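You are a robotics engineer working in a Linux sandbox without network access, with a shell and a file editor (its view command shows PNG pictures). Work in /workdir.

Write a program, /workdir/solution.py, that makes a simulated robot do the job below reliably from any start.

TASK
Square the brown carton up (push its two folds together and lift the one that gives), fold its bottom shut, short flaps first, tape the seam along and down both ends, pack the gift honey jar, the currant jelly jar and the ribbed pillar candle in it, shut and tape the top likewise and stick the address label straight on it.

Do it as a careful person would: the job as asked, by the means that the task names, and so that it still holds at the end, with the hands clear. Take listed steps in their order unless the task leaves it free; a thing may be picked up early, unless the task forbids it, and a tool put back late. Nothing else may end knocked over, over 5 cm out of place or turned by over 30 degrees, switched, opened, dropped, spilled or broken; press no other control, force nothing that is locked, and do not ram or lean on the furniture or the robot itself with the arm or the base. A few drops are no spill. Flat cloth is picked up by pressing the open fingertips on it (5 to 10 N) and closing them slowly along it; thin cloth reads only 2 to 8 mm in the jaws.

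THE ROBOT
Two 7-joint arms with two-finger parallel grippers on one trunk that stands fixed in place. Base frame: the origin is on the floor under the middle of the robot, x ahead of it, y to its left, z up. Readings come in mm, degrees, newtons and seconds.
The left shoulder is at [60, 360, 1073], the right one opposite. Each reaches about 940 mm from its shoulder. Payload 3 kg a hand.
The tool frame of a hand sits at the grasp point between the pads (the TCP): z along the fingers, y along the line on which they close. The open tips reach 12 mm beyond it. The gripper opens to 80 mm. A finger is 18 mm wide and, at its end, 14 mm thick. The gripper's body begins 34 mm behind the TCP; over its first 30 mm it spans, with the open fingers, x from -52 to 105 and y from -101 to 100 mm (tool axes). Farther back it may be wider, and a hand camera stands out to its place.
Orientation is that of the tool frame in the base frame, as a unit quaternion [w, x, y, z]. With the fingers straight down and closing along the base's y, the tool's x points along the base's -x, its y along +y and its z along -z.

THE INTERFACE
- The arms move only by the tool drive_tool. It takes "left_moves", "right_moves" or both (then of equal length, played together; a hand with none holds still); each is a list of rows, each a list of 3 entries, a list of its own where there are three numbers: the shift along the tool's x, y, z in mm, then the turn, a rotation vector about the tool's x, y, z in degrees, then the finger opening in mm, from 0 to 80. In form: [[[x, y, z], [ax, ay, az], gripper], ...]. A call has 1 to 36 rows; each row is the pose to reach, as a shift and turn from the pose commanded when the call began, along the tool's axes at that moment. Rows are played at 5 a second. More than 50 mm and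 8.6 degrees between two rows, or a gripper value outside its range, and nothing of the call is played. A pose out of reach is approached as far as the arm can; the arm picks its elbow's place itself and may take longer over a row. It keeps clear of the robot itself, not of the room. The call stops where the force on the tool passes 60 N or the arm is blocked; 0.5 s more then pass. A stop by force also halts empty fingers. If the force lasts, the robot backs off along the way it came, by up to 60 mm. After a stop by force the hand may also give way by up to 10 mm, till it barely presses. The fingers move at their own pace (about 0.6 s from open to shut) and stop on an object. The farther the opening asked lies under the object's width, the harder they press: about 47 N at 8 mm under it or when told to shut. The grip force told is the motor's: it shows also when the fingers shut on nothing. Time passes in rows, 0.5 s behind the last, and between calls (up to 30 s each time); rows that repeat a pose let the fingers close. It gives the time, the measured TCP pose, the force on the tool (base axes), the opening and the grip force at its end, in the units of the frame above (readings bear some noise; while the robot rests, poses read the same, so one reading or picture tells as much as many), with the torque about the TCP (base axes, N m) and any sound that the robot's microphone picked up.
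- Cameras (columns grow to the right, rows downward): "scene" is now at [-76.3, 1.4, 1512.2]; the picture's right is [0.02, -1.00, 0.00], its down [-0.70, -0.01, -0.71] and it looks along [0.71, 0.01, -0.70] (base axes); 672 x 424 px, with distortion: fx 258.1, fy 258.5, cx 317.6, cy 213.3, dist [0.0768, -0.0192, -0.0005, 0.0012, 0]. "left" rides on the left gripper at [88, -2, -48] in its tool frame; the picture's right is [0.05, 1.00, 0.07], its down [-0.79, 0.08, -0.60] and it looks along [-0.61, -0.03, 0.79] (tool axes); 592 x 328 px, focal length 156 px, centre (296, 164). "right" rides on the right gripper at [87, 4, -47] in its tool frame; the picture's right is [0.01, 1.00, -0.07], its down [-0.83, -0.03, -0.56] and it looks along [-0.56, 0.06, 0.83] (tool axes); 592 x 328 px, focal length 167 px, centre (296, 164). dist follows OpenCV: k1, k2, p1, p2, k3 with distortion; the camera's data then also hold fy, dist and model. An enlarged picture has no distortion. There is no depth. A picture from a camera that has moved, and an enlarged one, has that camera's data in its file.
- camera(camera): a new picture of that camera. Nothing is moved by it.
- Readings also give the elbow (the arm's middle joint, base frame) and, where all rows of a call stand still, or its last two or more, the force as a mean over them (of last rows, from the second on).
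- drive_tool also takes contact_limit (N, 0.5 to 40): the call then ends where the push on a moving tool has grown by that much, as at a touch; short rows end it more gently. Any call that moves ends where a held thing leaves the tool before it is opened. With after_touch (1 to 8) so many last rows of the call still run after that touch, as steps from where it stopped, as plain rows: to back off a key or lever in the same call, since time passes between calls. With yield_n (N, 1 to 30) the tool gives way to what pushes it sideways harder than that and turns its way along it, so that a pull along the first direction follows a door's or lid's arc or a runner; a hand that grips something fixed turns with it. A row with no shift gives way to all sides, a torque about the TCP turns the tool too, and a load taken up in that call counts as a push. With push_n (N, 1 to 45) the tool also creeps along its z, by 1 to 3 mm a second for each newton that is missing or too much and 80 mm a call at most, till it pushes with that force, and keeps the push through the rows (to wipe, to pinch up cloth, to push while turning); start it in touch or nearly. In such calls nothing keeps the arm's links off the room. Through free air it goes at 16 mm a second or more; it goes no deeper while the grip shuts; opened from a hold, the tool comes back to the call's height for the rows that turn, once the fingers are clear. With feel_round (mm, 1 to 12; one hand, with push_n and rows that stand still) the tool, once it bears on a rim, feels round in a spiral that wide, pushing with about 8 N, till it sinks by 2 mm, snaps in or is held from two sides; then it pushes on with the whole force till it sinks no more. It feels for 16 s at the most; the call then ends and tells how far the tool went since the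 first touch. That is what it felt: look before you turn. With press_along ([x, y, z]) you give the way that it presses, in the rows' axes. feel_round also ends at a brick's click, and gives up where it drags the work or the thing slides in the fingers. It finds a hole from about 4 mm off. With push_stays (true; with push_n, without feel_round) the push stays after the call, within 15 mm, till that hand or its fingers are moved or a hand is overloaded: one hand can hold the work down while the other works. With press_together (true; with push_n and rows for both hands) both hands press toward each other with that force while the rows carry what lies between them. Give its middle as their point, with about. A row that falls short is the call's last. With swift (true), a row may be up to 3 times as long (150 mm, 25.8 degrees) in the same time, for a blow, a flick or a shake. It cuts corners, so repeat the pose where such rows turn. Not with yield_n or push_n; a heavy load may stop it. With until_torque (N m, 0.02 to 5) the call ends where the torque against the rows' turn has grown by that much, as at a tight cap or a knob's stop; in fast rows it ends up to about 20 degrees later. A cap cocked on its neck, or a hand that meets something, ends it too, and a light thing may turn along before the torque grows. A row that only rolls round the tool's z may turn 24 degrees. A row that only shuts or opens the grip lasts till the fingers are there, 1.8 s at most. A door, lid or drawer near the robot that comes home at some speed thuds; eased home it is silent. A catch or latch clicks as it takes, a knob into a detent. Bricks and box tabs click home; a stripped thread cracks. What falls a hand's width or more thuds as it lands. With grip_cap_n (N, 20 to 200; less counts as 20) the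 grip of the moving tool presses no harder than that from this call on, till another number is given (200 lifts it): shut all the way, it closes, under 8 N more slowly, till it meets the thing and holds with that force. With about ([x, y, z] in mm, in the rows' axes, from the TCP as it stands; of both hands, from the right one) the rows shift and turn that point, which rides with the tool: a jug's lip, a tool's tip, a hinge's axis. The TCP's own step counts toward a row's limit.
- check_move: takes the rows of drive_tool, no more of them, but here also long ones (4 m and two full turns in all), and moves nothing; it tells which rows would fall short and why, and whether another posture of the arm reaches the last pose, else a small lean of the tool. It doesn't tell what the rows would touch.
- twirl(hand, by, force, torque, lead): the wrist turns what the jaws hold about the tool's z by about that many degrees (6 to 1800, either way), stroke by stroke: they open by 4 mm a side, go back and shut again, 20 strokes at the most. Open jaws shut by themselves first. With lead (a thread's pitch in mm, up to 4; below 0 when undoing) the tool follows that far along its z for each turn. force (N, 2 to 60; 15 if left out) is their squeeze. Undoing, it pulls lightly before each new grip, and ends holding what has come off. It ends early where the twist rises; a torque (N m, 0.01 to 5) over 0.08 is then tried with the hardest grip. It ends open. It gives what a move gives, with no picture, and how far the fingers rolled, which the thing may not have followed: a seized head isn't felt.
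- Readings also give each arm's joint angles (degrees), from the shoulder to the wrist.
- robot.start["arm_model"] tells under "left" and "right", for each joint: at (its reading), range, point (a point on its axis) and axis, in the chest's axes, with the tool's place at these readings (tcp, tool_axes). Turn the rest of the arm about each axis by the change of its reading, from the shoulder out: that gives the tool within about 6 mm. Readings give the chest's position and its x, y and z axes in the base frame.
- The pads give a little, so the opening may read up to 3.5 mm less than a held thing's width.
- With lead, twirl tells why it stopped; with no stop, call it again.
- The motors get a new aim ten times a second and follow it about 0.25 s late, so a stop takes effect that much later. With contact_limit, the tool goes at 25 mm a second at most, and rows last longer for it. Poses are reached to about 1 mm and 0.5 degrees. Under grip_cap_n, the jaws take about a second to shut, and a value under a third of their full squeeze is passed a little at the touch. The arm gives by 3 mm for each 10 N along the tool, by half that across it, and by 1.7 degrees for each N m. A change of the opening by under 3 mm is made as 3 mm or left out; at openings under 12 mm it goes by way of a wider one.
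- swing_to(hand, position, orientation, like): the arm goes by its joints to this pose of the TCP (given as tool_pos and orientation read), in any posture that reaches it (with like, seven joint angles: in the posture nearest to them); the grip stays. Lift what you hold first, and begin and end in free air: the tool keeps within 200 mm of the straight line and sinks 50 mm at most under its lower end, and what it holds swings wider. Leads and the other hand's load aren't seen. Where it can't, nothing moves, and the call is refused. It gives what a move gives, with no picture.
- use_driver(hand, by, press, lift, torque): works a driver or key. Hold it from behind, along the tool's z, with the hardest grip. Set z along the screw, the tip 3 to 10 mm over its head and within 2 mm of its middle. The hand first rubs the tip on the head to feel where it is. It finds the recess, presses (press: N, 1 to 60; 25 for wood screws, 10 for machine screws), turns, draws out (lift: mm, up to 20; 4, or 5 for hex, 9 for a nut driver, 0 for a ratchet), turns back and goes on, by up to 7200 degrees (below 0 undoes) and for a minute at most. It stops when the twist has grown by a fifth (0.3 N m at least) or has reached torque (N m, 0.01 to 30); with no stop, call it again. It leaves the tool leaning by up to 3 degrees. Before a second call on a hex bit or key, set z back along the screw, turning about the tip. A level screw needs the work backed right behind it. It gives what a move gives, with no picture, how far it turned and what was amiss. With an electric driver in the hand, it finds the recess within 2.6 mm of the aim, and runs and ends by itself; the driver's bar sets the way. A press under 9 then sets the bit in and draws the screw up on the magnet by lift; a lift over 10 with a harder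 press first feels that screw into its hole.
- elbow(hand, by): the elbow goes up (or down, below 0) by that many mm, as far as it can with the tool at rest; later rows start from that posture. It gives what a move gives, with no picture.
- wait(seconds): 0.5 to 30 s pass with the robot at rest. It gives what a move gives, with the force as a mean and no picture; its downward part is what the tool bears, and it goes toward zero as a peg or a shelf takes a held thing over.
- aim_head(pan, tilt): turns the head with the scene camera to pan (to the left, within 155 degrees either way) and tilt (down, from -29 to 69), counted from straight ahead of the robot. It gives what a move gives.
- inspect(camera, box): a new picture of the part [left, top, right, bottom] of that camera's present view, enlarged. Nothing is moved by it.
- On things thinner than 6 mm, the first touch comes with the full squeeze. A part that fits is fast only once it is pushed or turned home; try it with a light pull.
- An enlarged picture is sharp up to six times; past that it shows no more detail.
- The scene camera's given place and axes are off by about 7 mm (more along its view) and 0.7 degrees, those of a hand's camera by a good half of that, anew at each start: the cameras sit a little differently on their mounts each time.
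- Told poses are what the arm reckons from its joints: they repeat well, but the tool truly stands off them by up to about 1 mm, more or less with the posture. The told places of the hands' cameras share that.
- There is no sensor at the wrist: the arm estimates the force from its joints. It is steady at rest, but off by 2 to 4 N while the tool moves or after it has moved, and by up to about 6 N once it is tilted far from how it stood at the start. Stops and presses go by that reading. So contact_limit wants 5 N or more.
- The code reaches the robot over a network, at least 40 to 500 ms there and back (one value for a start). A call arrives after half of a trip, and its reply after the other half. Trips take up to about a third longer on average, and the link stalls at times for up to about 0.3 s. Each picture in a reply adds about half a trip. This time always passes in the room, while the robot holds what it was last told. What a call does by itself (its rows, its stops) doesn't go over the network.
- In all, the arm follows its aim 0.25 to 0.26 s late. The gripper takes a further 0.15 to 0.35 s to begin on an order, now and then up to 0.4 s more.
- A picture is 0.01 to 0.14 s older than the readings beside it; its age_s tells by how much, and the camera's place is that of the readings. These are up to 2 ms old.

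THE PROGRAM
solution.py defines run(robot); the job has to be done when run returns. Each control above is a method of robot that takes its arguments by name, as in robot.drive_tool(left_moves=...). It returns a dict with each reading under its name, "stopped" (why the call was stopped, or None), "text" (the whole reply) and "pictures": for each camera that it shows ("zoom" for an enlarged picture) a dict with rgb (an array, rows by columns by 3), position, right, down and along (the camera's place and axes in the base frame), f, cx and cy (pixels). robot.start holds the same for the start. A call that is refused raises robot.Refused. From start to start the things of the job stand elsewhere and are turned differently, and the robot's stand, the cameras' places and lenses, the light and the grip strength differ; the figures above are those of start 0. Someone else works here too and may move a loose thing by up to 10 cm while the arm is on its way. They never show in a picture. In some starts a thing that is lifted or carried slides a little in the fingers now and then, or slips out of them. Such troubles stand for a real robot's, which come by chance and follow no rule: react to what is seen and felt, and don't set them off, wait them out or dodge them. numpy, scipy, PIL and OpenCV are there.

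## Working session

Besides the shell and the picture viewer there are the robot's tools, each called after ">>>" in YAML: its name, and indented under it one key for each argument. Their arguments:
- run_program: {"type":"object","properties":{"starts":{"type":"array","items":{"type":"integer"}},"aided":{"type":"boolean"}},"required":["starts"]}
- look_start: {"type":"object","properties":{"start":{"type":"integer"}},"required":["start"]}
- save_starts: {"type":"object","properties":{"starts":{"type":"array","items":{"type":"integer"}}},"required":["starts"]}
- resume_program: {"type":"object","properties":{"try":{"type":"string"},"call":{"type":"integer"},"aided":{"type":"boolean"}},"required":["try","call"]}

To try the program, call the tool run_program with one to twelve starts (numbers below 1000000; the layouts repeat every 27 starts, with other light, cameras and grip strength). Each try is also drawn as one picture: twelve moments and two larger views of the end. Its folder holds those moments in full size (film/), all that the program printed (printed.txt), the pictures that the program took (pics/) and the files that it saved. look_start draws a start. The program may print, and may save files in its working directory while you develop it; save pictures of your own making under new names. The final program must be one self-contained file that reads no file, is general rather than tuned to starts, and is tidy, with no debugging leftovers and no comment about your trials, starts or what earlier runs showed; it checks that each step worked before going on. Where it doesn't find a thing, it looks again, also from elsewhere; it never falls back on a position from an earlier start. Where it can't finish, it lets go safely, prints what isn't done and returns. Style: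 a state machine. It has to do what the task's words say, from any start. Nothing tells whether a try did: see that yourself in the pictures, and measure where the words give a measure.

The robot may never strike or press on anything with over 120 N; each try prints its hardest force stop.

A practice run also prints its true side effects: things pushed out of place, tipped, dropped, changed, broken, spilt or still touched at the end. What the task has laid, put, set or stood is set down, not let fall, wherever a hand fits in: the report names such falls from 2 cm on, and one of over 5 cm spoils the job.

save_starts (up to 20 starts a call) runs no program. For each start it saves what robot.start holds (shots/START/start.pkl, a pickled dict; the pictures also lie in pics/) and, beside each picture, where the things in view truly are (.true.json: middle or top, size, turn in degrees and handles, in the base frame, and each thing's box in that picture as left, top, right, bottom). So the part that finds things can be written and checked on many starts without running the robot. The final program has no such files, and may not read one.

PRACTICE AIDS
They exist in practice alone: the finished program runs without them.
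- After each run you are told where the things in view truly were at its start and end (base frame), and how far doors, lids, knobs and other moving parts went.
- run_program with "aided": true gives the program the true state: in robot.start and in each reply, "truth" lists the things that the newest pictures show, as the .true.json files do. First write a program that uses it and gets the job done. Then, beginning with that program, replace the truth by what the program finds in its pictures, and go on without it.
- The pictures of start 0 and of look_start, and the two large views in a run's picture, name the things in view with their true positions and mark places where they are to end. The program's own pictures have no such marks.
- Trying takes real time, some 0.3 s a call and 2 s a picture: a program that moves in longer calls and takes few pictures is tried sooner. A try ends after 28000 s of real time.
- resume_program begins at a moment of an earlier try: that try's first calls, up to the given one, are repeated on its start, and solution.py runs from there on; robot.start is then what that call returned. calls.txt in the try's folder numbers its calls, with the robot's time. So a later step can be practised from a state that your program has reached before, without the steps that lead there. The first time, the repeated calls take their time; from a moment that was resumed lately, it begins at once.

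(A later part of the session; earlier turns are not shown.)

```bash
cd /workdir/dev && ls . src && wc -l src/* && cat b.py && cat lg.sh
```

```text
.:
aid.py
arm.py
b.py
bak
cam.py
common.py
e.py
ed.py
harness.py
kin.py
last.sh
lay.py
lays.py
ld.py
lg.sh
lib0.py
log.txt
mk.sh
mont.py
off.py
old_roll.py
reach1.py
reach2.py
rp.py
src
sv.py
t1.py
t2.py
t3.py
t4.py
t5.py
tg.py

src:
10_base.py
20_arm.py
30_bot.py
35_things.py
40_vision.py
45_eyes.py
50_scripts.py
55_tape.py
57_label.py
58_room.py
60_job.py
  114 src/10_base.py
   92 src/20_arm.py
  221 src/30_bot.py
   59 src/35_things.py
  211 src/40_vision.py
  186 src/45_eyes.py
  294 src/50_scripts.py
  141 src/55_tape.py
   47 src/57_label.py
  106 src/58_room.py
  470 src/60_job.py
 1941 total
#!/usr/bin/env python3
"""b.py [-r run state] [-s stop] [-v st1,st2(=2)] [-n (no aid)] : build the dev solution.py"""
import sys,glob,base64,os,py_compile
a=sys.argv[1:]; saved=''; first=''; stop=''; verb={}; aid=True
while a:
    if a[0]=='-r':
        rn,_,sn=a[1].partition('/'); d=glob.glob('/workdir/runs/%03d_*%s'%(int(rn),sn and 'start'+sn))[0]; f=sorted(glob.glob(f'{d}/st_*{a[2]}.pkl' if not a[2].isdigit() else f'{d}/st_{int(a[2]):04d}_*.pkl'))[-1]
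        saved=base64.b64encode(open(f,'rb').read()).decode(); print('resume',os.path.basename(d),'call',int(os.path.basename(f).split('_')[1])); a=a[3:]
    elif a[0]=='-s': stop=a[1]; a=a[2:]
    elif a[0]=='-v': verb={x.split('=')[0]:int((x+'=1').split('=')[1]) for x in a[1].split(',')}; a=a[2:]
    elif a[0]=='-f': first=a[1]; a=a[2:]
    elif a[0]=='-n': aid=False; a=a[1:]
src=''.join(open(f).read() for f in sorted(glob.glob('/workdir/dev/src/*.py')))+open('/workdir/dev/harness.py').read()
if aid: src+=open('/workdir/dev/aid.py').read()
if os.path.exists('/workdir/dev/x.py'): src+=open('/workdir/dev/x.py').read()
open('/workdir/solution.py','w').write(src+f'SAVED={saved!r}; STOP_AT={stop!r}; START={first!r}; VERBOSE={verb!r}\n'); py_compile.compile('/workdir/solution.py',doraise=True)
#!/bin/bash
# lg.sh RUN [from-pattern]
for d in $(ls -d /workdir/runs/$(printf %03d $1)_* | sort -V); do echo "## ${d##*start}: $(sed -n "/${2:-=survey}/,\$p" $d/log.txt | grep -v '^=survey' | cut -c1-${3:-170} | tr '\n' ';' | tr -s ' ' | sed 's/-0\([],; ]\)/0\1/g; s/fit 0//g; s/upri //g')"; done
```

```bash
cd /workdir/dev && cat src/10_base.py src/20_arm.py src/30_bot.py
```

```text
"""Sets a flat carton up, tapes its bottom, packs three goods, tapes its top and labels it.

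The job is a state machine (class Job). Lengths are in mm, angles in degrees, forces in N,
places in the robot's base frame.
"""
import math
from collections import Counter
from dataclasses import dataclass, replace
from functools import cached_property
from itertools import islice, permutations, product

import cv2
import numpy as np
from scipy import ndimage
from scipy.optimize import least_squares
from scipy.spatial.transform import Rotation

HANDS = ("left", "right")
X, Y, Z = np.eye(3)


class Trouble(Exception):
    """A step did not go as it should."""


# ---------------------------------------------------------------- geometry

def vec(*values):
    return np.array(values, float)


def norm(v):
    return float(np.linalg.norm(v))


def unit(v):
    return np.asarray(v, float) / norm(v)


def sin(angle):
    return math.sin(math.radians(angle))


def cos(angle):
    return math.cos(math.radians(angle))


def heading(angle):
    """The level unit vector at this azimuth."""
    return vec(cos(angle), sin(angle), 0)


def azimuth(v):
    return math.degrees(math.atan2(v[1], v[0]))


def wrap(angle, period=360):
    return (angle + period / 2) % period - period / 2


def turn(axis, angle):
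    return Rotation.from_rotvec(unit(axis) * angle, degrees=True).as_matrix()


def turn_between(a, b):
    """The rotation vector, in the axes of a, that turns a into b."""
    return Rotation.from_matrix(a.T @ b).as_rotvec(degrees=True)


def axes(z, x=None, y=None):
    """Tool axes with this z, and with x or y as near to the given one as can be."""
    z = unit(z)
    if x is None:
        x = np.cross(y, z)
    x = unit(x - z * (x @ z))
    return np.column_stack([x, np.cross(z, x), z])


def leaning(toward, angle):
    """The fingers' direction when the back of the hand leans toward a level direction."""
    return -Z * cos(angle) - toward * sin(angle)


@dataclass(frozen=True, eq=False)
class Pose:
    """Place and axes of a hand's grasp point, and its finger opening."""
    p: np.ndarray
    R: np.ndarray
    gap: float

    @staticmethod
    def touching(point, R, spot, gap):
        """The pose that puts a spot of the hand, given in tool axes, on a point."""
        return Pose(point - R @ np.asarray(spot, float), R, gap)

    def by(self, shift):
        return replace(self, p=self.p + shift)

    def up(self, height):
        return self.by(Z * height)

    def jaws(self, gap):
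        return replace(self, gap=gap)

    def turned(self, rotation, about):
        return Pose(about + rotation @ (self.p - about), rotation @ self.R, self.gap)

    def toward(self, other, share):
        step = Rotation.from_rotvec(turn_between(self.R, other.R) * share, degrees=True)
        return Pose(self.p + (other.p - self.p) * share, self.R @ step.as_matrix(), other.gap)

    def steps_to(self, other, length, angle):
        need = max(norm(other.p - self.p) / length, norm(turn_between(self.R, other.R)) / angle)
        return max(1, math.ceil(need - 1e-6))


# ---------------------------------------------------------------- arm postures

HAND_BALLS = np.array([[0, 0, -238, 52], [0, 0, -185, 50], [0, 0, -130, 48], [0, -68, -115, 26], [0, -72, -65, 32],
                       [0, -25, -65, 34], [0, 25, -65, 34], [0, 72, -65, 32], [93, 0, -66, 24],
                       [50, 0, -90, 15], [0, 0, -15, 25]], float)
FOREARM_BALLS = np.array([[-310, 0, 60], [-235, 0, 60], [-180, 50, 50], [-125, 85, 32], [-65, 90, 34],
                          [0, 72, 60], [0, 0, 55]], float)
TRUNK_BALLS = np.array([[-40, 0, 800, 190], [-40, 0, 950, 190], [-40, 0, 1100, 190],
                        [-60, 0, 1300, 110], [-76, 0, 1480, 130]], float)
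LIMB, LIMB_AND_WRIST = slice(0, 9), slice(0, 11)
AMPLE = 22


def clearance(a, b):
    """The least distance between two sets of balls (x, y, z, radius)."""
    apart = np.linalg.norm(a[..., :, None, :3] - b[..., None, :, :3], axis=-1)
    return (apart - a[..., :, None, 3] - b[..., None, :, 3]).min((-1, -2))


class Arm:
    """Kinematics of one arm, for many postures (rows of joint angles) at once."""

    def __init__(self, model, chest, chest_axes):
        to_base = np.array(chest_axes, float)
        self.at = np.array(model["at"], float)
        self.low, self.high = np.array(model["range"], float).T
        self.points = np.array(model["point"]) @ to_base + chest
        self.axes = np.array([unit(a) for a in model["axis"]]) @ to_base
        self.tcp = np.array(model["tcp"]) @ to_base + chest
        tool = np.array(model["tool_axes"]) @ to_base
        self.tool = axes(tool[2], x=tool[0])
        self.skew = np.array([np.cross(np.eye(3), a) for a in self.axes])

    def forward(self, q):
        a = np.radians(q - self.at)[..., None, None]
        joints = np.eye(3) + np.sin(a) * self.skew + (1 - np.cos(a)) * (self.skew @ self.skew)
        R, t = np.broadcast_to(np.eye(3), (len(q), 3, 3)), np.zeros((len(q), 3))
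        points, pins = [], []
        for i in range(7):
            points.append(R @ self.points[i] + t)
            pins.append(R @ self.axes[i])
            R = R @ joints[:, i]
            t = points[-1] - R @ self.points[i]
        return R @ self.tcp + t, R @ self.tool, np.stack(points, 1), np.stack(pins, 1)

    def solve(self, q, pose, rounds=3):
        """Goes to a pose by the least joint motion, as the robot's own control does."""
        for _ in range(rounds):
            p, R, points, pins = self.forward(q)
            twist = Rotation.from_matrix(pose.R @ R.transpose(0, 2, 1)).as_rotvec()
            miss = np.c_[pose.p - p, 300 * twist]
            J = np.concatenate([np.cross(pins, p[:, None] - points), 300 * pins], 2)
            normal = J.transpose(0, 2, 1) @ J + 100 * np.eye(6)
            step = np.degrees(J @ np.linalg.solve(normal, miss[..., None]))[..., 0]
            step *= (20 / np.maximum(20, np.abs(step).max(1)))[:, None]
            q = np.clip(q + step, self.low, self.high)
        return q, np.linalg.norm(miss, axis=1)

    def postures(self, pose, near):
        """Many postures that reach a pose; the first comes from the posture near."""
        q = self.at + np.random.default_rng(0).normal(0, 1, (70, 7)) * [50, 35, 60, 25, 80, 35, 80]
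        q, miss = self.solve(np.clip(np.vstack([near, q]), self.low + 5, self.high - 5), pose, 30)
        return q[miss < 1]

    def balls(self, q):
        """Balls that cover elbow, forearm and hand."""
        shape = q.shape[:-1]
        p, R, points, pins = self.forward(q.reshape(-1, 7))
        elbow, wrist = points[:, 3], points[:, 5]
        outward = pins[:, 4] * np.sign(((wrist - elbow) * pins[:, 4]).sum(1, keepdims=True))
        centres = [elbow + pins[:, 3] * aside for aside in (-50, 50)]
        centres += [wrist + outward * along + pins[:, 5] * aside for along, aside, _ in FOREARM_BALLS]
        centres += [p + R @ ball[:3] for ball in HAND_BALLS]
        radii = np.broadcast_to(np.r_[60, 60, FOREARM_BALLS[:, 2], HAND_BALLS[:, 3]], (len(p), len(centres)))
        return np.dstack([np.stack(centres, 1), radii]).reshape(*shape, -1, 4)

    def follow(self, q, path, floor):
        """Joint tracks along a path, and how far each stays from limits, trunk and table."""
        track, margin = [q], np.full(len(q), np.inf)
        for a, b in zip(path[:1] + path, path):
            count = a.steps_to(b, 35, 9)
            for i in range(1, count + 1):
                q, miss = self.solve(q, a.toward(b, i / count))
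                spare = np.minimum(np.minimum(q - self.low, self.high - q).min(1), q[:, 3] - 28)
                margin = np.minimum(margin, np.where(miss > 3, -miss, spare))
            track.append(q)
        track = np.stack(track[1:], 1)
        limb = self.balls(track)[:, :, LIMB]
        room = np.minimum(clearance(limb, TRUNK_BALLS), (limb[..., 2] - limb[..., 3]).min(2) - floor)
        return track, np.minimum(margin, room.min(1) / 2)


# ---------------------------------------------------------------- moving the robot

PARKED = {"left": Pose(vec(400, 450, 1300), axes(-Z, y=Y), 80),
          "right": Pose(vec(400, -450, 1300), axes(-Z, y=Y), 80)}


@dataclass
class Plan:
    """Paths for one or both hands, and the postures to begin them in."""
    margin: float
    paths: dict
    postures: dict
    choice: int


class Bot:
    """Drives the hands through poses of the base frame."""

    def __init__(self, robot):
        self.robot = robot
        self.now = dict(robot.start)
        self.arms = {}
        self.aim = {}
        self.floor = 800.0
        for hand in HANDS:
            self.arms[hand] = Arm(robot.start["arm_model"][hand], np.array(self.now["chest position"]),
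                                  self.now["chest axes"])
            self.aim[hand] = self.pose(hand)
        self.home = {hand: self.joints(hand) for hand in HANDS}

    def call(self, name, **arguments):
        try:
            reply = getattr(self.robot, name)(**arguments)
        except self.robot.Refused as refusal:
            raise Trouble(f"the robot refused {name}: {refusal}") from None
        self.now.update(reply)
        return reply

    def pose(self, hand):
        w, x, y, z = self.now[hand + "_orientation"]
        return Pose(vec(*self.now[hand + "_tool_pos"]), Rotation.from_quat([x, y, z, w]).as_matrix(),
                    float(np.clip(self.gap(hand), 0, 80)))

    def gap(self, hand):
        return self.now[hand + "_finger_gap"]

    def force(self, hand):
        return vec(*self.now[hand + "_force"])

    def joints(self, hand):
        return vec(*self.now[hand + "_joint angles"])

    def settle(self, hand):
        """Takes the hand to be where it is measured; true while it bears on nothing."""
        self.aim[hand] = self.pose(hand).jaws(self.aim[hand].gap)

    def move(self, step=40.0, angle=7.5, hold=0, **arguments):
        """Plays the paths given as left= and right= together. Tells whether a touch ended them."""
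        paths = {hand: arguments.pop(hand) for hand in HANDS if hand in arguments}
        rows = {hand: [self.aim[hand]] for hand in paths}
        for i in range(max(len(path) for path in paths.values())):
            legs = {hand: (rows[hand][-1], path[min(i, len(path) - 1)]) for hand, path in paths.items()}
            count = max(a.steps_to(b, step, angle) for a, b in legs.values())
            for hand, (a, b) in legs.items():
                rows[hand] += [a.toward(b, k / count) for k in range(1, count + 1)]
        rows = {hand: poses[1:] + poses[-1:] * hold for hand, poses in rows.items()}
        while any(rows.values()):
            count = min(36, *(len(poses) for poses in rows.values()))
            while any(self._turned_far(hand, poses[:count]) for hand, poses in rows.items()):
                count -= 1
            if self._play({hand: poses[:count] for hand, poses in rows.items()}, arguments):
                return True
            rows = {hand: poses[count:] for hand, poses in rows.items()}
        return False

    def _turned_far(self, hand, poses):
        return any(norm(turn_between(self.aim[hand].R, pose.R)) > 160 for pose in poses)

    def _play(self, rows, options):
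        moves = {}
        for hand, poses in rows.items():
            start = self.aim[hand]
            moves[hand + "_moves"] = [[(start.R.T @ (pose.p - start.p)).tolist(),
                                       turn_between(start.R, pose.R).tolist(), float(pose.gap)]
                                      for pose in poses]
        stopped = self.call("drive_tool", **moves, **options)["stopped"]
        for hand, poses in rows.items():
            self.aim[hand] = poses[-1]
        short = [hand for hand in rows if self.pose(hand).steps_to(self.aim[hand], 25, 9) > 1]
        if stopped or short:
            for hand in HANDS if stopped else rows:
                self.settle(hand)
        if short and not stopped:
            raise Trouble(f"the {short[0]} hand fell short")
        if stopped and "as much as was asked" not in stopped:
            raise Trouble(stopped)
        return bool(stopped)

    def go(self, hand, *path, **options):
        return self.move(**{hand: list(path)}, **options)

    def both(self, pairs, **options):
        """Plays pairs (left pose, right pose), in which None holds still."""
        paths = {}
        for hand, poses in zip(HANDS, zip(*pairs)):
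            if any(poses):
                last = self.aim[hand]
                paths[hand] = [last := pose or last for pose in poses]
        return self.move(**paths, **options)

    def gently(self, pairs, limit=26):
        """Plays pairs slowly, and gives up where a hand meets more resistance than limit."""
        if self.both(pairs, step=10, hold=2, contact_limit=limit):
            raise Trouble("a hand met something in its way")

    def shift(self, hand, by, **options):
        return self.go(hand, self.aim[hand].by(by), **options)

    def jaws(self, hand, gap, **options):
        self.go(hand, self.aim[hand].jaws(gap), hold=4, **options)

    def touch(self, hand, by, limit=5):
        """Feels its way along a shift till it touches something. Tells whether it did."""
        return self.shift(hand, by, step=3, contact_limit=limit)

    def bear(self, hand, push):
        """Presses down on what the hand already touches, till it does so with this force."""
        for _ in range(5):
            missing = push - self.force(hand)[2]
            if abs(missing) < 4:
                return
            self.shift(hand, -Z * np.clip(0.35 * missing, -4, 6), step=3, hold=2)
        raise Trouble(f"the {hand} hand finds nothing firm to press on")

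    def aloft(self, hand, pose):
        """A pose above this one, nearer to the shoulder and clear of the other hand, from where the arm can swing."""
        shoulder = self.arms[hand].points[1]
        out = (pose.p - shoulder) * vec(1, 1, 0)
        p = pose.p - out * max(0.0, 1 - 580 / norm(out))
        y = max(p[1], 120) if hand == "left" else min(p[1], -230)
        return replace(pose, p=vec(p[0], y, max(p[2], self.floor + 270)))

    def plan(self, choices, staying=(), loads=None):
        """The best of several ways {hand: path}, whose paths run side by side.

        The hands named in staying keep their posture; loads holds balls that ride on a hand.
        """
        best = Plan(-np.inf, {}, {}, -1)
        for choice, paths in enumerate(choices):
            paths = {hand: [self.aim[hand] if hand in staying else self.aloft(hand, path[0])] + path
                     for hand, path in paths.items()}
            tried = {hand: self._candidates(hand, path, hand in staying, (loads or {}).get(hand))
                     for hand, path in paths.items()}
            if any(len(margin) == 0 for _, margin, _, _ in tried.values()):
                continue
            if len(tried) == 1:
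                (hand, (postures, margin, effort, _)), = tried.items()
                i = np.argmax(margin - effort)
                plan = Plan(margin[i], paths, {hand: postures[i]}, choice)
            else:
                (ql, ml, el, bl), (qr, mr, er, br) = tried["left"], tried["right"]
                apart = np.minimum(clearance(bl[:, None, :, LIMB_AND_WRIST], br[None]),
                                   clearance(bl[:, None], br[None, :, :, LIMB_AND_WRIST]))
                margin = np.minimum(np.minimum(ml[:, None], mr[None]), (apart.min(2) - 2) / 2)
                score = margin + 0.2 * (ml[:, None] + mr[None]) - el[:, None] - er[None]
                i, j = np.unravel_index(np.argmax(score), score.shape)
                plan = Plan(margin[i, j], paths, {"left": ql[i], "right": qr[j]}, choice)
            if plan.margin > best.margin + 1:
                best = plan
            if best.margin >= 0.75 * AMPLE:
                break
        return best

    def _candidates(self, hand, path, stays, load):
        arm, q = self.arms[hand], self.joints(hand)
        postures = q[None] if stays else arm.postures(path[0], q)
        if len(postures) == 0:
            return postures, [], [], []
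        track, margin = arm.follow(postures, path, self.floor)
        margin = np.minimum(margin, AMPLE)
        effort = np.abs(postures - q) @ vec(1, 1, 1, 1, 1, 1, 0.3) / 80
        keep = []
        for i in np.argsort(effort - margin):
            if len(keep) < 20 and all(np.abs(postures[i] - postures[k]).max() > 9 for k in keep):
                keep.append(i)
        balls = arm.balls(track[keep])
        if load is not None:
            riding = np.array([np.c_[pose.p + load[:, :3] @ pose.R.T, load[:, 3]] for pose in path])
            balls = np.concatenate([balls, np.broadcast_to(riding, (len(keep), *riding.shape))], 2)
        return postures[keep], margin[keep], effort[keep], balls

    def swing(self, hand, pose, posture):
        """Goes by the joints to a pose high in free air."""
        if abs(pose.gap - self.aim[hand].gap) > 2:
            self.go(hand, self.aim[hand].jaws(pose.gap))
        x, y, z, w = Rotation.from_matrix(pose.R).as_quat().tolist()
        reply = self.call("swing_to", hand=hand, position=pose.p.tolist(), orientation=[w, x, y, z],
                          like=posture.tolist())
        self.settle(hand)
        if reply["stopped"]:
            raise Trouble(reply["stopped"])

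    def begin(self, scripts, staying=(), loads=None):
        """Picks the script that the arms can follow best, takes its postures, and gives it."""
        plan = self.plan([lanes(script) for script in scripts], staying, loads)
        if plan.margin < 0:
            raise Trouble("the arms cannot reach the work")
        for hand, path in plan.paths.items():
            if hand not in staying:
                self.swing(hand, path[0], plan.postures[hand])
        return scripts[plan.choice]

    def park(self, *hands):
        """Takes the hands up from the work, and then out of the head camera's view."""
        hands = [hand for hand in hands or HANDS if norm(self.aim[hand].p - PARKED[hand].p) > 20]
        if hands:
            self.move(**{hand: [self.aloft(hand, self.aim[hand])] for hand in hands})
        for hand in hands:
            self.swing(hand, PARKED[hand].jaws(self.aim[hand].gap), self.home[hand])
```

```bash
cd /workdir/dev && cat src/35_things.py src/40_vision.py src/45_eyes.py
```

```text
# ---------------------------------------------------------------- the things of the job

CARD = 3.7
HALF_LENGTH, HALF_WIDTH = 113.6, 83.0
SHORT_HINGE, LONG_HINGE = (110.0, 44.0), (79.6, 48.0)
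FLAP = 82.0
LID = 51.5
ON_FLAPS, ON_BOTTOM = 128.5, 50.5
FINGER_END, FINGER_HALF_WIDTH, FINGER_THICKNESS = 12.0, 9.0, 14.0
WALLS = NEAR, FAR, LEFT, RIGHT = (-1, 0), (1, 0), (0, 1), (0, -1)


@dataclass(frozen=True, eq=False)
class Box:
    """The carton: the middle of its walls, the way its seam runs (u, away from the robot), its corner angle."""
    c: np.ndarray
    yaw: float
    corner: float = 90.0

    @property
    def u(self):
        return heading(self.yaw)

    @property
    def v(self):
        return heading(self.yaw + 90)

    def at(self, along=0.0, across=0.0, up=0.0):
        return self.c + self.u * along + heading(self.yaw + self.corner) * across + Z * up

    def out(self, side):
        """The outward normal of a wall."""
        return side[0] * heading(self.yaw + self.corner - 90) + side[1] * self.v

    def on_flap(self, side, angle, reach, face=CARD, aside=0.0):
        """A point of a wall's upper flap, when that is folded inward by angle; face is 0 on its inside."""
        if side[0]:
            hinge = self.at(side[0] * SHORT_HINGE[0], aside, SHORT_HINGE[1])
        else:
            hinge = self.at(aside, side[1] * LONG_HINGE[0], LONG_HINGE[1])
        out = self.out(side)
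        return hinge + (Z * cos(angle) - out * sin(angle)) * reach + (out * cos(angle) + Z * sin(angle)) * face


@dataclass(frozen=True)
class Good:
    """A thing to pack: the radius and height of its round top, and the height at which it is gripped."""
    name: str
    radius: float
    top: float
    grip: float


GOODS = HONEY, JELLY, CANDLE = (Good("honey jar", 22, 70, 66), Good("jelly jar", 22, 70, 66),
                                Good("pillar candle", 23.5, 55, 56))
LABEL_HALF_LENGTH, LABEL_HALF_WIDTH, LABEL_HEIGHT = 57.0, 38.0, 75.5
GUN_HUB, GUN_HANDLE = (37, 8, 53), (-88, -18, 29)


# ---------------------------------------------------------------- pictures

class View:
    """An enlarged picture, with its camera's place put right by a mount error (turn and shift in its own axes)."""

    def __init__(self, picture, mount):
        told = np.column_stack([picture["right"], picture["down"], picture["along"]])
        self.picture = picture
        self.axes = told @ Rotation.from_rotvec(mount[:3], degrees=True).as_matrix()
        self.eye = vec(*picture["position"]) + told @ mount[3:]
        self.focal, self.centre = picture["f"], vec(picture["cx"] - 0.5, picture["cy"] - 0.5)

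    @cached_property
    def logs(self):
        """Logarithms of the colours: their differences do not depend on the light."""
        return np.log(cv2.GaussianBlur(np.float32(self.picture["rgb"]), (0, 0), 0.7) + 10)

    def pixel(self, points):
        seen = (points - self.eye) @ self.axes
        return seen[..., :2] / np.maximum(seen[..., 2:], 1) * self.focal + self.centre

    def shows(self, points):
        pixels = self.pixel(points)
        return ((pixels > 1) & (pixels < np.array(self.logs.shape[1::-1]) - 2)).all(-1)

    def at_pixels(self, pixels):
        where = [pixels[..., 1], pixels[..., 0]]
        return np.stack([ndimage.map_coordinates(self.logs[..., i], where, order=1, mode="nearest") for i in range(3)], -1)

    def colour(self, points):
        return self.at_pixels(self.pixel(points))

    def onto(self, points, height):
        """Moves points along their lines of sight to this height."""
        sight = points - self.eye
        return self.eye + sight * (height - self.eye[2]) / sight[..., 2:]


def grid(middle, half, step):
    """Level points around a middle, as an array of rows (x) by columns (y)."""
    x, y = (np.arange(-h, h + step / 2, step) for h in np.broadcast_to(half, 2))
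    return middle + x[:, None, None] * X + y[None, :, None] * Y


def ring(angles):
    return np.array([heading(angle) for angle in angles])


def contrast(a, b, faint=0.08):
    """How clearly two colours differ, from 0 to 1."""
    step = np.linalg.norm(a - b, axis=-1) ** 2
    return step / (step + faint ** 2)


def hue(colour):
    """From 0 for red to 1 for yellow; not a number where the colour is pale."""
    r, g, b = np.moveaxis(np.exp(colour), -1, 0)
    return (g - b) / np.where(r > 1.9 * np.minimum(g, b), np.maximum(r - b, 1), np.nan)


def is_red(colour):
    return hue(colour) < 0.3


def is_yellow(colour):
    return hue(colour) > 0.5


def broad(mask, radius):
    """The parts of a mask that a disc of this radius fits into."""
    disc = cv2.getStructuringElement(cv2.MORPH_ELLIPSE, (2 * round(radius) + 1,) * 2)
    return cv2.morphologyEx(np.uint8(mask), cv2.MORPH_OPEN, disc)


def patches(mask, points, least):
    """The points of each connected patch of a mask, the largest first."""
    labels, count = ndimage.label(mask)
    sizes = np.bincount(labels.ravel())
    return [points[labels == i] for i in sorted(range(1, count + 1), key=lambda i: -sizes[i]) if sizes[i] >= least]


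def rectangle(points):
    """Middle, direction, length and width of the least rectangle around level points."""
    (x, y), (a, b), angle = cv2.minAreaRect(np.float32(points[:, :2]))
    return vec(x, y, points[0, 2]), wrap(angle if a > b else angle + 90, 180), max(a, b), min(a, b)


def finger_pixels(view, pose, doubt):
    """Where the ends of a hand's white fingers are, and the pixels that show them."""
    def marks(side, spots):
        return np.array([pose.p + pose.R @ vec(FINGER_HALF_WIDTH, side * (pose.gap / 2 + y), z) for y, z in spots])

    heights = (-4, -1, 2, 5, 8)
    pairs = [((10.2, z), (7.6, z)) for z in heights] + [((12.6, z), (15.4, z)) for z in heights]
    pairs += [((y, 9.2), (y, 12.2)) for y in (10.4, 11, 11.6, 12.2)]

    def match(side, shifts):
        inner, outer = (view.at_pixels(view.pixel(marks(side, spots)) + shifts[:, None]).min(-1) for spots in zip(*pairs))
        return np.tanh(0.6 * (inner - outer)).mean(1)

    scale = view.focal / ((pose.p - view.eye) @ view.axes[:, 2])
    shifts = grid(np.zeros(3), doubt, doubt / 45).reshape(-1, 3)[:, :2] * scale
    common = shifts[np.argmax(match(1, shifts) + match(-1, shifts))]
    shifts = common + grid(np.zeros(3), 5, 0.2).reshape(-1, 3)[:, :2] * scale
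    sightings = []
    for side in (1, -1):
        score, end = match(side, shifts), marks(side, [(11.4, 6)])[0]
        if score.max() > 0.25:
            sightings.append((end, view.pixel(end) + shifts[score.argmax()]))
    return sightings


def round_tops(view, places, radius, coloured, least):
    """Those of the places that are the top of a plain coloured cylinder, the clearest first."""
    places = places.reshape(-1, 3)
    spokes = ring(range(0, 360, 12))
    places = places[coloured(view.colour(places[:, None] + spokes[::6] * radius * 0.6)).all(1) & view.shows(places)]
    places = places[coloured(view.colour(places[:, None] + spokes * (radius - 3) - 8 * Z)).mean(1) > 0.92]
    inside = view.colour(places[:, None] + spokes * radius * 0.75)
    plain = 1 - contrast(inside, np.median(inside, 1, keepdims=True), 0.5).mean(1)
    rim = contrast(*(view.colour(places[:, None] + spokes * (radius + off)) for off in (-1.3, 1.3)), 0.2)
    away = (places - view.eye)[:, :2] @ spokes[:, :2].T
    score, found = plain * (rim * np.where(away > 0, 1.6, 0.4)).mean(1), []
    for i in np.argsort(-score)[:(score > least).sum()]:
        if all(norm(places[i] - other) > 2.1 * radius for other in found):
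            found.append(places[i])
    return found


def has_neck(view, top):
    """Whether the colour changes down the side under a round top, as on a jar but not on a candle."""
    sides = top + ring(azimuth(view.eye - top) + np.arange(-60, 61, 15)) * 22
    red = view.colour(sides[:, None] - np.arange(6, 27)[:, None] * Z)[..., 0]
    return np.sort(np.ptp(red, axis=1))[:5].mean() > 0.15


# ---------------------------------------------------------------- fitting the carton to a picture

def slabs(box, upper, lower):
    """Walls and flaps of an upright carton, each as a corner and three edges; upper and lower are flap angles."""
    parts = []
    for wall, up, down in zip(WALLS, upper, lower):
        half, rim = (LONG_HINGE[0], SHORT_HINGE[1]) if wall[0] else (SHORT_HINGE[0], LONG_HINGE[1])
        for angle, length, width, mirror in ((0, -2 * rim, half, 1), (up, FLAP - 1, half - 3, 1), (down, FLAP - 1, half - 3, -1)):
            spots = ((0, 0, -width), (length, 0, -width), (0, 0, width), (0, CARD, -width))
            corner, *ends = ((box.on_flap(wall, angle, *spot) - box.c) * vec(1, 1, mirror) for spot in spots)
            parts.append([box.c + corner, *(end - corner for end in ends)])
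    return np.array(parts)


def lying_slabs(box):
    """The same of a carton that lies on a long wall, whose middle is box.c."""
    tube = Box(heading(box.corner) * LONG_HINGE[0] + Y * CARD, 0, box.corner)
    parts = slabs(tube, [0] * 4, [0] * 4) @ np.array([box.u, Z, -box.v])
    parts[:, 0] += box.c
    return parts


EDGE_MARKS = np.array([[(1, t, end, face), (0, 1, 0, 0)] for t in np.linspace(0.08, 0.92, 7) for end in (0, 1) for face in (0, 1)]
                      + [[(1, end, t, face), (0, 0, 1, 0)] for t in np.linspace(0.05, 0.95, 10) for end in (0, 1) for face in (0, 1)])


def edge_marks(parts):
    """Points on the edges of slabs, and the directions of those edges."""
    return np.einsum("mek,skx->esmx", EDGE_MARKS, parts).reshape(2, -1, 3)


def hidden(points, eye, parts, balls):
    """Which points lie behind slabs or balls."""
    sight = eye - points
    sight /= np.linalg.norm(sight, axis=1, keepdims=True)
    to_slab = np.linalg.inv(parts[:, 1:])
    start, way = (points - parts[:, :1]) @ to_slab, sight @ to_slab + 1e-12
    low, high = -start / way, (1 - start) / way
    inside = np.maximum(low, high).min(2) - np.maximum(np.minimum(low, high).max(2), 0)
    aside = np.linalg.norm(np.cross(balls[:, None, :3] - points, sight), axis=2)
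    return (inside > 0.3).any(0) | (aside < balls[:, 3:]).any(0)


def fit_slabs(view, shape, guess, doubt, balls):
    """The figures near guess for which the edges of shape(figures) lie on edges of the picture, and how well they do."""
    random, span = np.random.default_rng(0), np.arange(-70, 70.1, 0.5)
    figures, spread = vec(*guess), np.diag(doubt) ** 2
    for blur in (5, 2.5, 1.2, 0.6):
        points, along = edge_marks(shape(figures))
        shown = ~hidden(points, view.eye, shape(figures), balls) & view.shows(points)
        if shown.sum() < 60:
            return figures, 0.0
        pixels = view.pixel(points[shown])
        along = view.pixel(points[shown] + 0.01 * along[shown]) - pixels
        along /= np.linalg.norm(along, axis=1, keepdims=True)
        normal = along[:, ::-1] * (1, -1)
        lines = pixels[:, None] + span[:, None] * normal[:, None]
        colours = np.mean([view.at_pixels(lines + along[:, None] * off) for off in (-3, 0, 3)], 0)
        edge = contrast(np.roll(colours, 2, 1), np.roll(colours, -2, 1), 0.15)
        edge[:, :3] = edge[:, -3:] = 0
        edge = np.sqrt(edge) * (edge == ndimage.maximum_filter1d(edge, 3, 1))
        fading = -0.5 * (np.arange(-6 * blur // 1, 6 * blur + 1) / (2 * blur)) ** 2
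        near_edge = np.exp(ndimage.grey_dilation(np.log(edge + 1e-3), structure=fading[None]))
        slopes = np.array([((view.pixel(edge_marks(shape(figures + 0.1 * step))[0][shown]) - pixels) * normal).sum(1) / 0.1
                           for step in np.eye(len(figures))])
        start = figures
        for _ in range(4):
            tries = random.multivariate_normal(figures, spread, 1500)
            columns = np.clip(np.rint(2 * (tries - start) @ slopes).astype(int) + len(span) // 2, 0, len(span) - 1)
            score = near_edge[np.arange(len(pixels)), columns].mean(1)
            best = tries[np.argsort(0.001 * (((tries - guess) / doubt) ** 2).sum(1) - score)[:60]]
            figures, spread = best[:20].mean(0), 1.3 * np.cov(best.T) + np.diag(doubt) ** 2 * (0.01 * blur) ** 2
    return figures, float(score.max())


# ---------------------------------------------------------------- finding things

BENCH, BENCH_HALF = vec(720, -170, 0), (270, 720)
TABLE_TOP = 32.0
MOUNT_DOUBT = vec(0.7, 0.7, 0.7, 6, 6, 9)


class Eyes:
    """Finds the things of the job. Each finder raises Trouble where it does not see its thing."""

    def __init__(self, bot):
        self.bot = bot
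        self.mounts = {camera: np.zeros(6) for camera in ("scene", *HANDS)}
        self.lenses = {camera: {**bot.now["pictures"][camera], "rgb": None} for camera in self.mounts}
        self.sizes = {camera: vec(*bot.now["pictures"][camera]["rgb"].shape[1::-1]) for camera in self.mounts}
        self.held_at = {hand: bot.pose(hand) for hand in HANDS}
        self.table = 750.0

    def look(self, middle, half, camera="scene", height=0.0):
        """An enlarged picture of the room around a point."""
        corners = middle + np.array(list(product((-1, 1), repeat=3))) * (*np.broadcast_to(half, 2), height)
        if camera in HANDS:
            now, then = self.bot.pose(camera), self.held_at[camera]
            corners = then.p + (corners - now.p) @ now.R @ then.R.T
        size = self.sizes[camera]
        pixels = np.clip(View(self.lenses[camera], self.mounts[camera]).pixel(corners), 0, size)
        extent = size * np.clip(((np.ptp(pixels, axis=0) + 8) / size).max(), 1 / 6, 1)
        low = np.clip((pixels.min(0) + pixels.max(0) - extent) / 2, 0, size - extent)
        reply = self.bot.call("inspect", camera=camera, box=[int(edge) for edge in (*low, *(low + extent))])
        return View(reply["pictures"]["zoom"], self.mounts[camera])

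    def overview(self):
        return self.look(BENCH + Z * self.table, BENCH_HALF)

    def sight_fingers(self, camera, hand):
        pose = self.bot.pose(hand)
        view = self.look(pose.p, 100 if camera == "scene" else (12, 55), camera, 15)
        return [(view.picture, *seen) for seen in finger_pixels(view, pose, 45 if camera == "scene" else 14)]

    def calibrate(self, camera, sightings):
        """Finds how a camera truly sits, from where it saw fingers. Tells how many of the sightings agree."""
        def misses(mount):
            views = [View(picture, mount) for picture, _, _ in sightings]
            return np.concatenate([(view.pixel(point) - pixel) * norm(point - view.eye) / view.focal / 0.6
                                   for view, (_, point, pixel) in zip(views, sightings)] + [mount / MOUNT_DOUBT])

        found = least_squares(misses, np.zeros(6), loss="soft_l1", f_scale=2)
        self.mounts[camera] = found.x
        return int((np.abs(found.fun[:-6]).reshape(-1, 2).max(1) < 5).sum())

    def arm_balls(self):
        return np.vstack([self.bot.arms[hand].balls(self.bot.joints(hand)) for hand in HANDS])

    def flat_carton(self, view):
        """Roughly where the flat carton lies: the best oblong of its size that is warmer in colour than its surround."""
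        points = grid(BENCH + Z * (self.table + 8), (330, 720), 4)
        colour = view.colour(points)
        warmth = np.float32(1.5 * colour[..., 0] - colour[..., 2])
        rise = np.stack(np.gradient(cv2.GaussianBlur(warmth, (0, 0), 1.5)), -1)
        best = (0.25, None)
        for yaw in range(-180, 0, 3):
            box, sides = Box(np.zeros(3), yaw), []
            for out, along, reach, length in ((box.u, box.v, 188, 125), (box.v, box.u, 128, 185)):
                for sign in (1, -1):
                    line = np.zeros((121, 121), np.float32)
                    ends = [tuple(int(round(c)) for c in 60 + (sign * out * reach + along * end)[1::-1] / 4) for end in (-length, length)]
                    cv2.line(line, *ends, 1)
                    sides.append(cv2.filter2D(np.tanh(-sign * rise @ out[:2] / 0.05), -1, line / line.sum()))
            score = (np.mean(sides, 0) + np.min(sides, 0)) / 2 * (np.abs(points[..., 0] - BENCH[0]) < 200)
            if score.max() > best[0]:
                best = (score.max(), Box(points.reshape(-1, 3)[score.argmax()] - box.u * 80 - Z * 8, yaw, 2))
        if best[1] is None:
            raise Trouble("the flat carton is not to be seen")
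        return best[1]

    def lying_carton(self, guess, doubt=(10, 10, 2, 0.1)):
        def box(figures):
            return Box(vec(*figures[:2], self.table), *figures[2:])

        view = self.look(guess.at(80 * cos(guess.corner)) + Z * 80 * sin(guess.corner), (190, 215), height=50 * sin(guess.corner))
        figures, fit = fit_slabs(view, lambda figures: lying_slabs(box(figures)), (*guess.c[:2], guess.yaw, guess.corner),
                                 doubt, self.arm_balls())
        if fit < 0.3:
            raise Trouble("the carton does not lie where it should")
        return box(figures)

    def upright_carton(self, guess, flaps, doubts):
        """The carton and the angles of its upper flaps, which are expected near flaps."""
        def box(figures):
            return Box(vec(*figures[:2], guess.c[2]), *figures[2:4])

        lower = [0 if guess.c[2] > self.table + 100 else 90] * 4
        view = self.look(guess.at(up=20 - 20 * cos(lower[0])), (150, 200), height=100)
        figures, fit = fit_slabs(view, lambda figures: slabs(box(figures), figures[4:], lower),
                                 (*guess.c[:2], guess.yaw, guess.corner, *flaps), (9, 9, 2.5, 2, *doubts), self.arm_balls())
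        if fit < 0.3:
            raise Trouble("the carton does not stand where it should")
        return box(figures), figures[4:]

    def table_edge(self, view, flat):
        """The table's front edge, as a Box on it whose u points over the table."""
        def change(edge, height):
            colour = view.colour(edge.at(up=height) + depths[:, None, None] * edge.u + np.arange(-450, 450, 10)[:, None] * edge.v)
            return contrast(np.median(colour[:-3] - colour[3:], 1), 0, 0.15)

        depths, edges = np.arange(0, -230, -2.0), []
        for yaw in np.arange(-20, 20.1, 0.5):
            edge = Box(flat.at(80) - X * 70, yaw)
            score = change(edge, 0) + change(edge, -TABLE_TOP)
            edges.append((score.max(), Box(edge.at(depths[score.argmax()] - 3), yaw)))
        score, edge = max(edges, key=lambda found: found[0])
        if score < 0.4:
            raise Trouble("the table's edge is not to be seen")
        return edge

    def label(self, view):
        """The address label on its feeder: a light oblong of its size with a dark surround."""
        def oblongs(view, points, level, step):
            light = broad(ndimage.binary_fill_holes(view.colour(points).min(-1) > level), 9 / step)
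            for patch in patches(light, points, 7000 / step ** 2):
                middle, yaw, length, width = rectangle(patch)
                if abs(length / 2 - LABEL_HALF_LENGTH) < 6 and abs(width / 2 - LABEL_HALF_WIDTH) < 5:
                    yield Box(middle, yaw)

        def rim(view, label, wider):
            return np.median(np.exp(view.colour(np.array([
                label.at(along, side * (LABEL_HALF_WIDTH + wider)) for side in (-1, 1) for along in range(-50, 51, 10)])).min(-1)))

        points = grid(BENCH + vec(60, 0, self.table + LABEL_HEIGHT), BENCH_HALF, 2)
        for level in np.arange(4.0, 5.3, 0.2):
            for rough in oblongs(view, points, level, 2):
                if rim(view, rough, -5) > 1.7 * rim(view, rough, 10):
                    close = self.look(rough.c, 90)
                    level = math.log((rim(close, rough, -4) + rim(close, rough, 10)) / 2)
                    for label in oblongs(close, grid(rough.c, 85, 0.5), level, 0.5):
                        return label
        raise Trouble("the address label is not to be seen")

    def gun(self, view, middle, half, step):
        """The tape gun, by its red hub and handle; u runs from the handle to the roller."""
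        points = grid(vec(*middle[:2], self.table + GUN_HUB[2]), half, step)
        red = broad(is_red(view.colour(points)) & view.shows(points), 5 / step)
        parts = [rectangle(patch) for patch in patches(red, points, 1500 / step ** 2)]
        stem = np.subtract(GUN_HUB, GUN_HANDLE)
        for (hub, _, across, narrow), (handle, _, length, _) in permutations(parts, 2):
            way = hub - view.onto(handle, self.table + GUN_HANDLE[2])
            if 42 < narrow <= across < 90 and 90 < length < 180 and abs(norm(way) - norm(stem)) < 30:
                yaw = azimuth(way) - math.degrees(math.asin(stem[1] / norm(way[:2])))
                return Box(hub - turn(Z, yaw) @ GUN_HUB, yaw)
        raise Trouble("the tape gun is not to be seen")

    def likenesses(self, view, good, middle, half, least):
        """Where things with this good's top stand, within half of a middle that lies on the same level."""
        def tops(around, half, step, least):
            return round_tops(view, grid(around, half, step), good.radius, is_red if good is JELLY else is_yellow, least)

        return [tops(top, 2, 0.5, 0)[0] - Z * good.top for top in tops(middle + Z * good.top, half, 1.5, least)]

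    def good(self, view, good, middle, half):
        """Where the head camera sees a good."""
        for place in self.likenesses(view, good, middle, half, 0.5):
            if has_neck(view, place + Z * good.top) != (good is CANDLE):
                return place
        raise Trouble(f"the {good.name} is not to be seen")

    def good_below(self, hand, good, middle, half, others=()):
        """Where a hand's camera sees a good; others are the places of other goods."""
        view = self.look(middle + Z * good.top, 100, hand)
        for place in self.likenesses(view, good, middle, 18, 0.4) or self.likenesses(view, good, middle, half, 0.5):
            if all(norm(place - other) > 38 for other in others):
                return place
        raise Trouble(f"the {good.name} is not to be seen from the {hand} hand")

    def bare_places(self, view, edge, start):
        """Places with bare table all round: nothing there crosses the grain, which runs along the edge."""
        step = 3
        across = (start - edge.c) @ edge.v + np.arange(0, 700, step)
        points = edge.c + np.arange(6, 330, step)[:, None, None] * edge.u + across[:, None] * edge.v
        colour = view.colour(points)
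        bare = (np.linalg.norm(np.roll(colour, 1, 1) - np.roll(colour, -1, 1), axis=2) < 0.17) & view.shows(points)
        room = ndimage.distance_transform_edt(np.pad(bare, 1))[1:-1, 1:-1] * step
        pieces, _ = ndimage.label(room > 12)
        on_table = np.isin(pieces, pieces[:, :300 // step]) & (room > 42)
        return points[::4, ::4][on_table[::4, ::4]]
```

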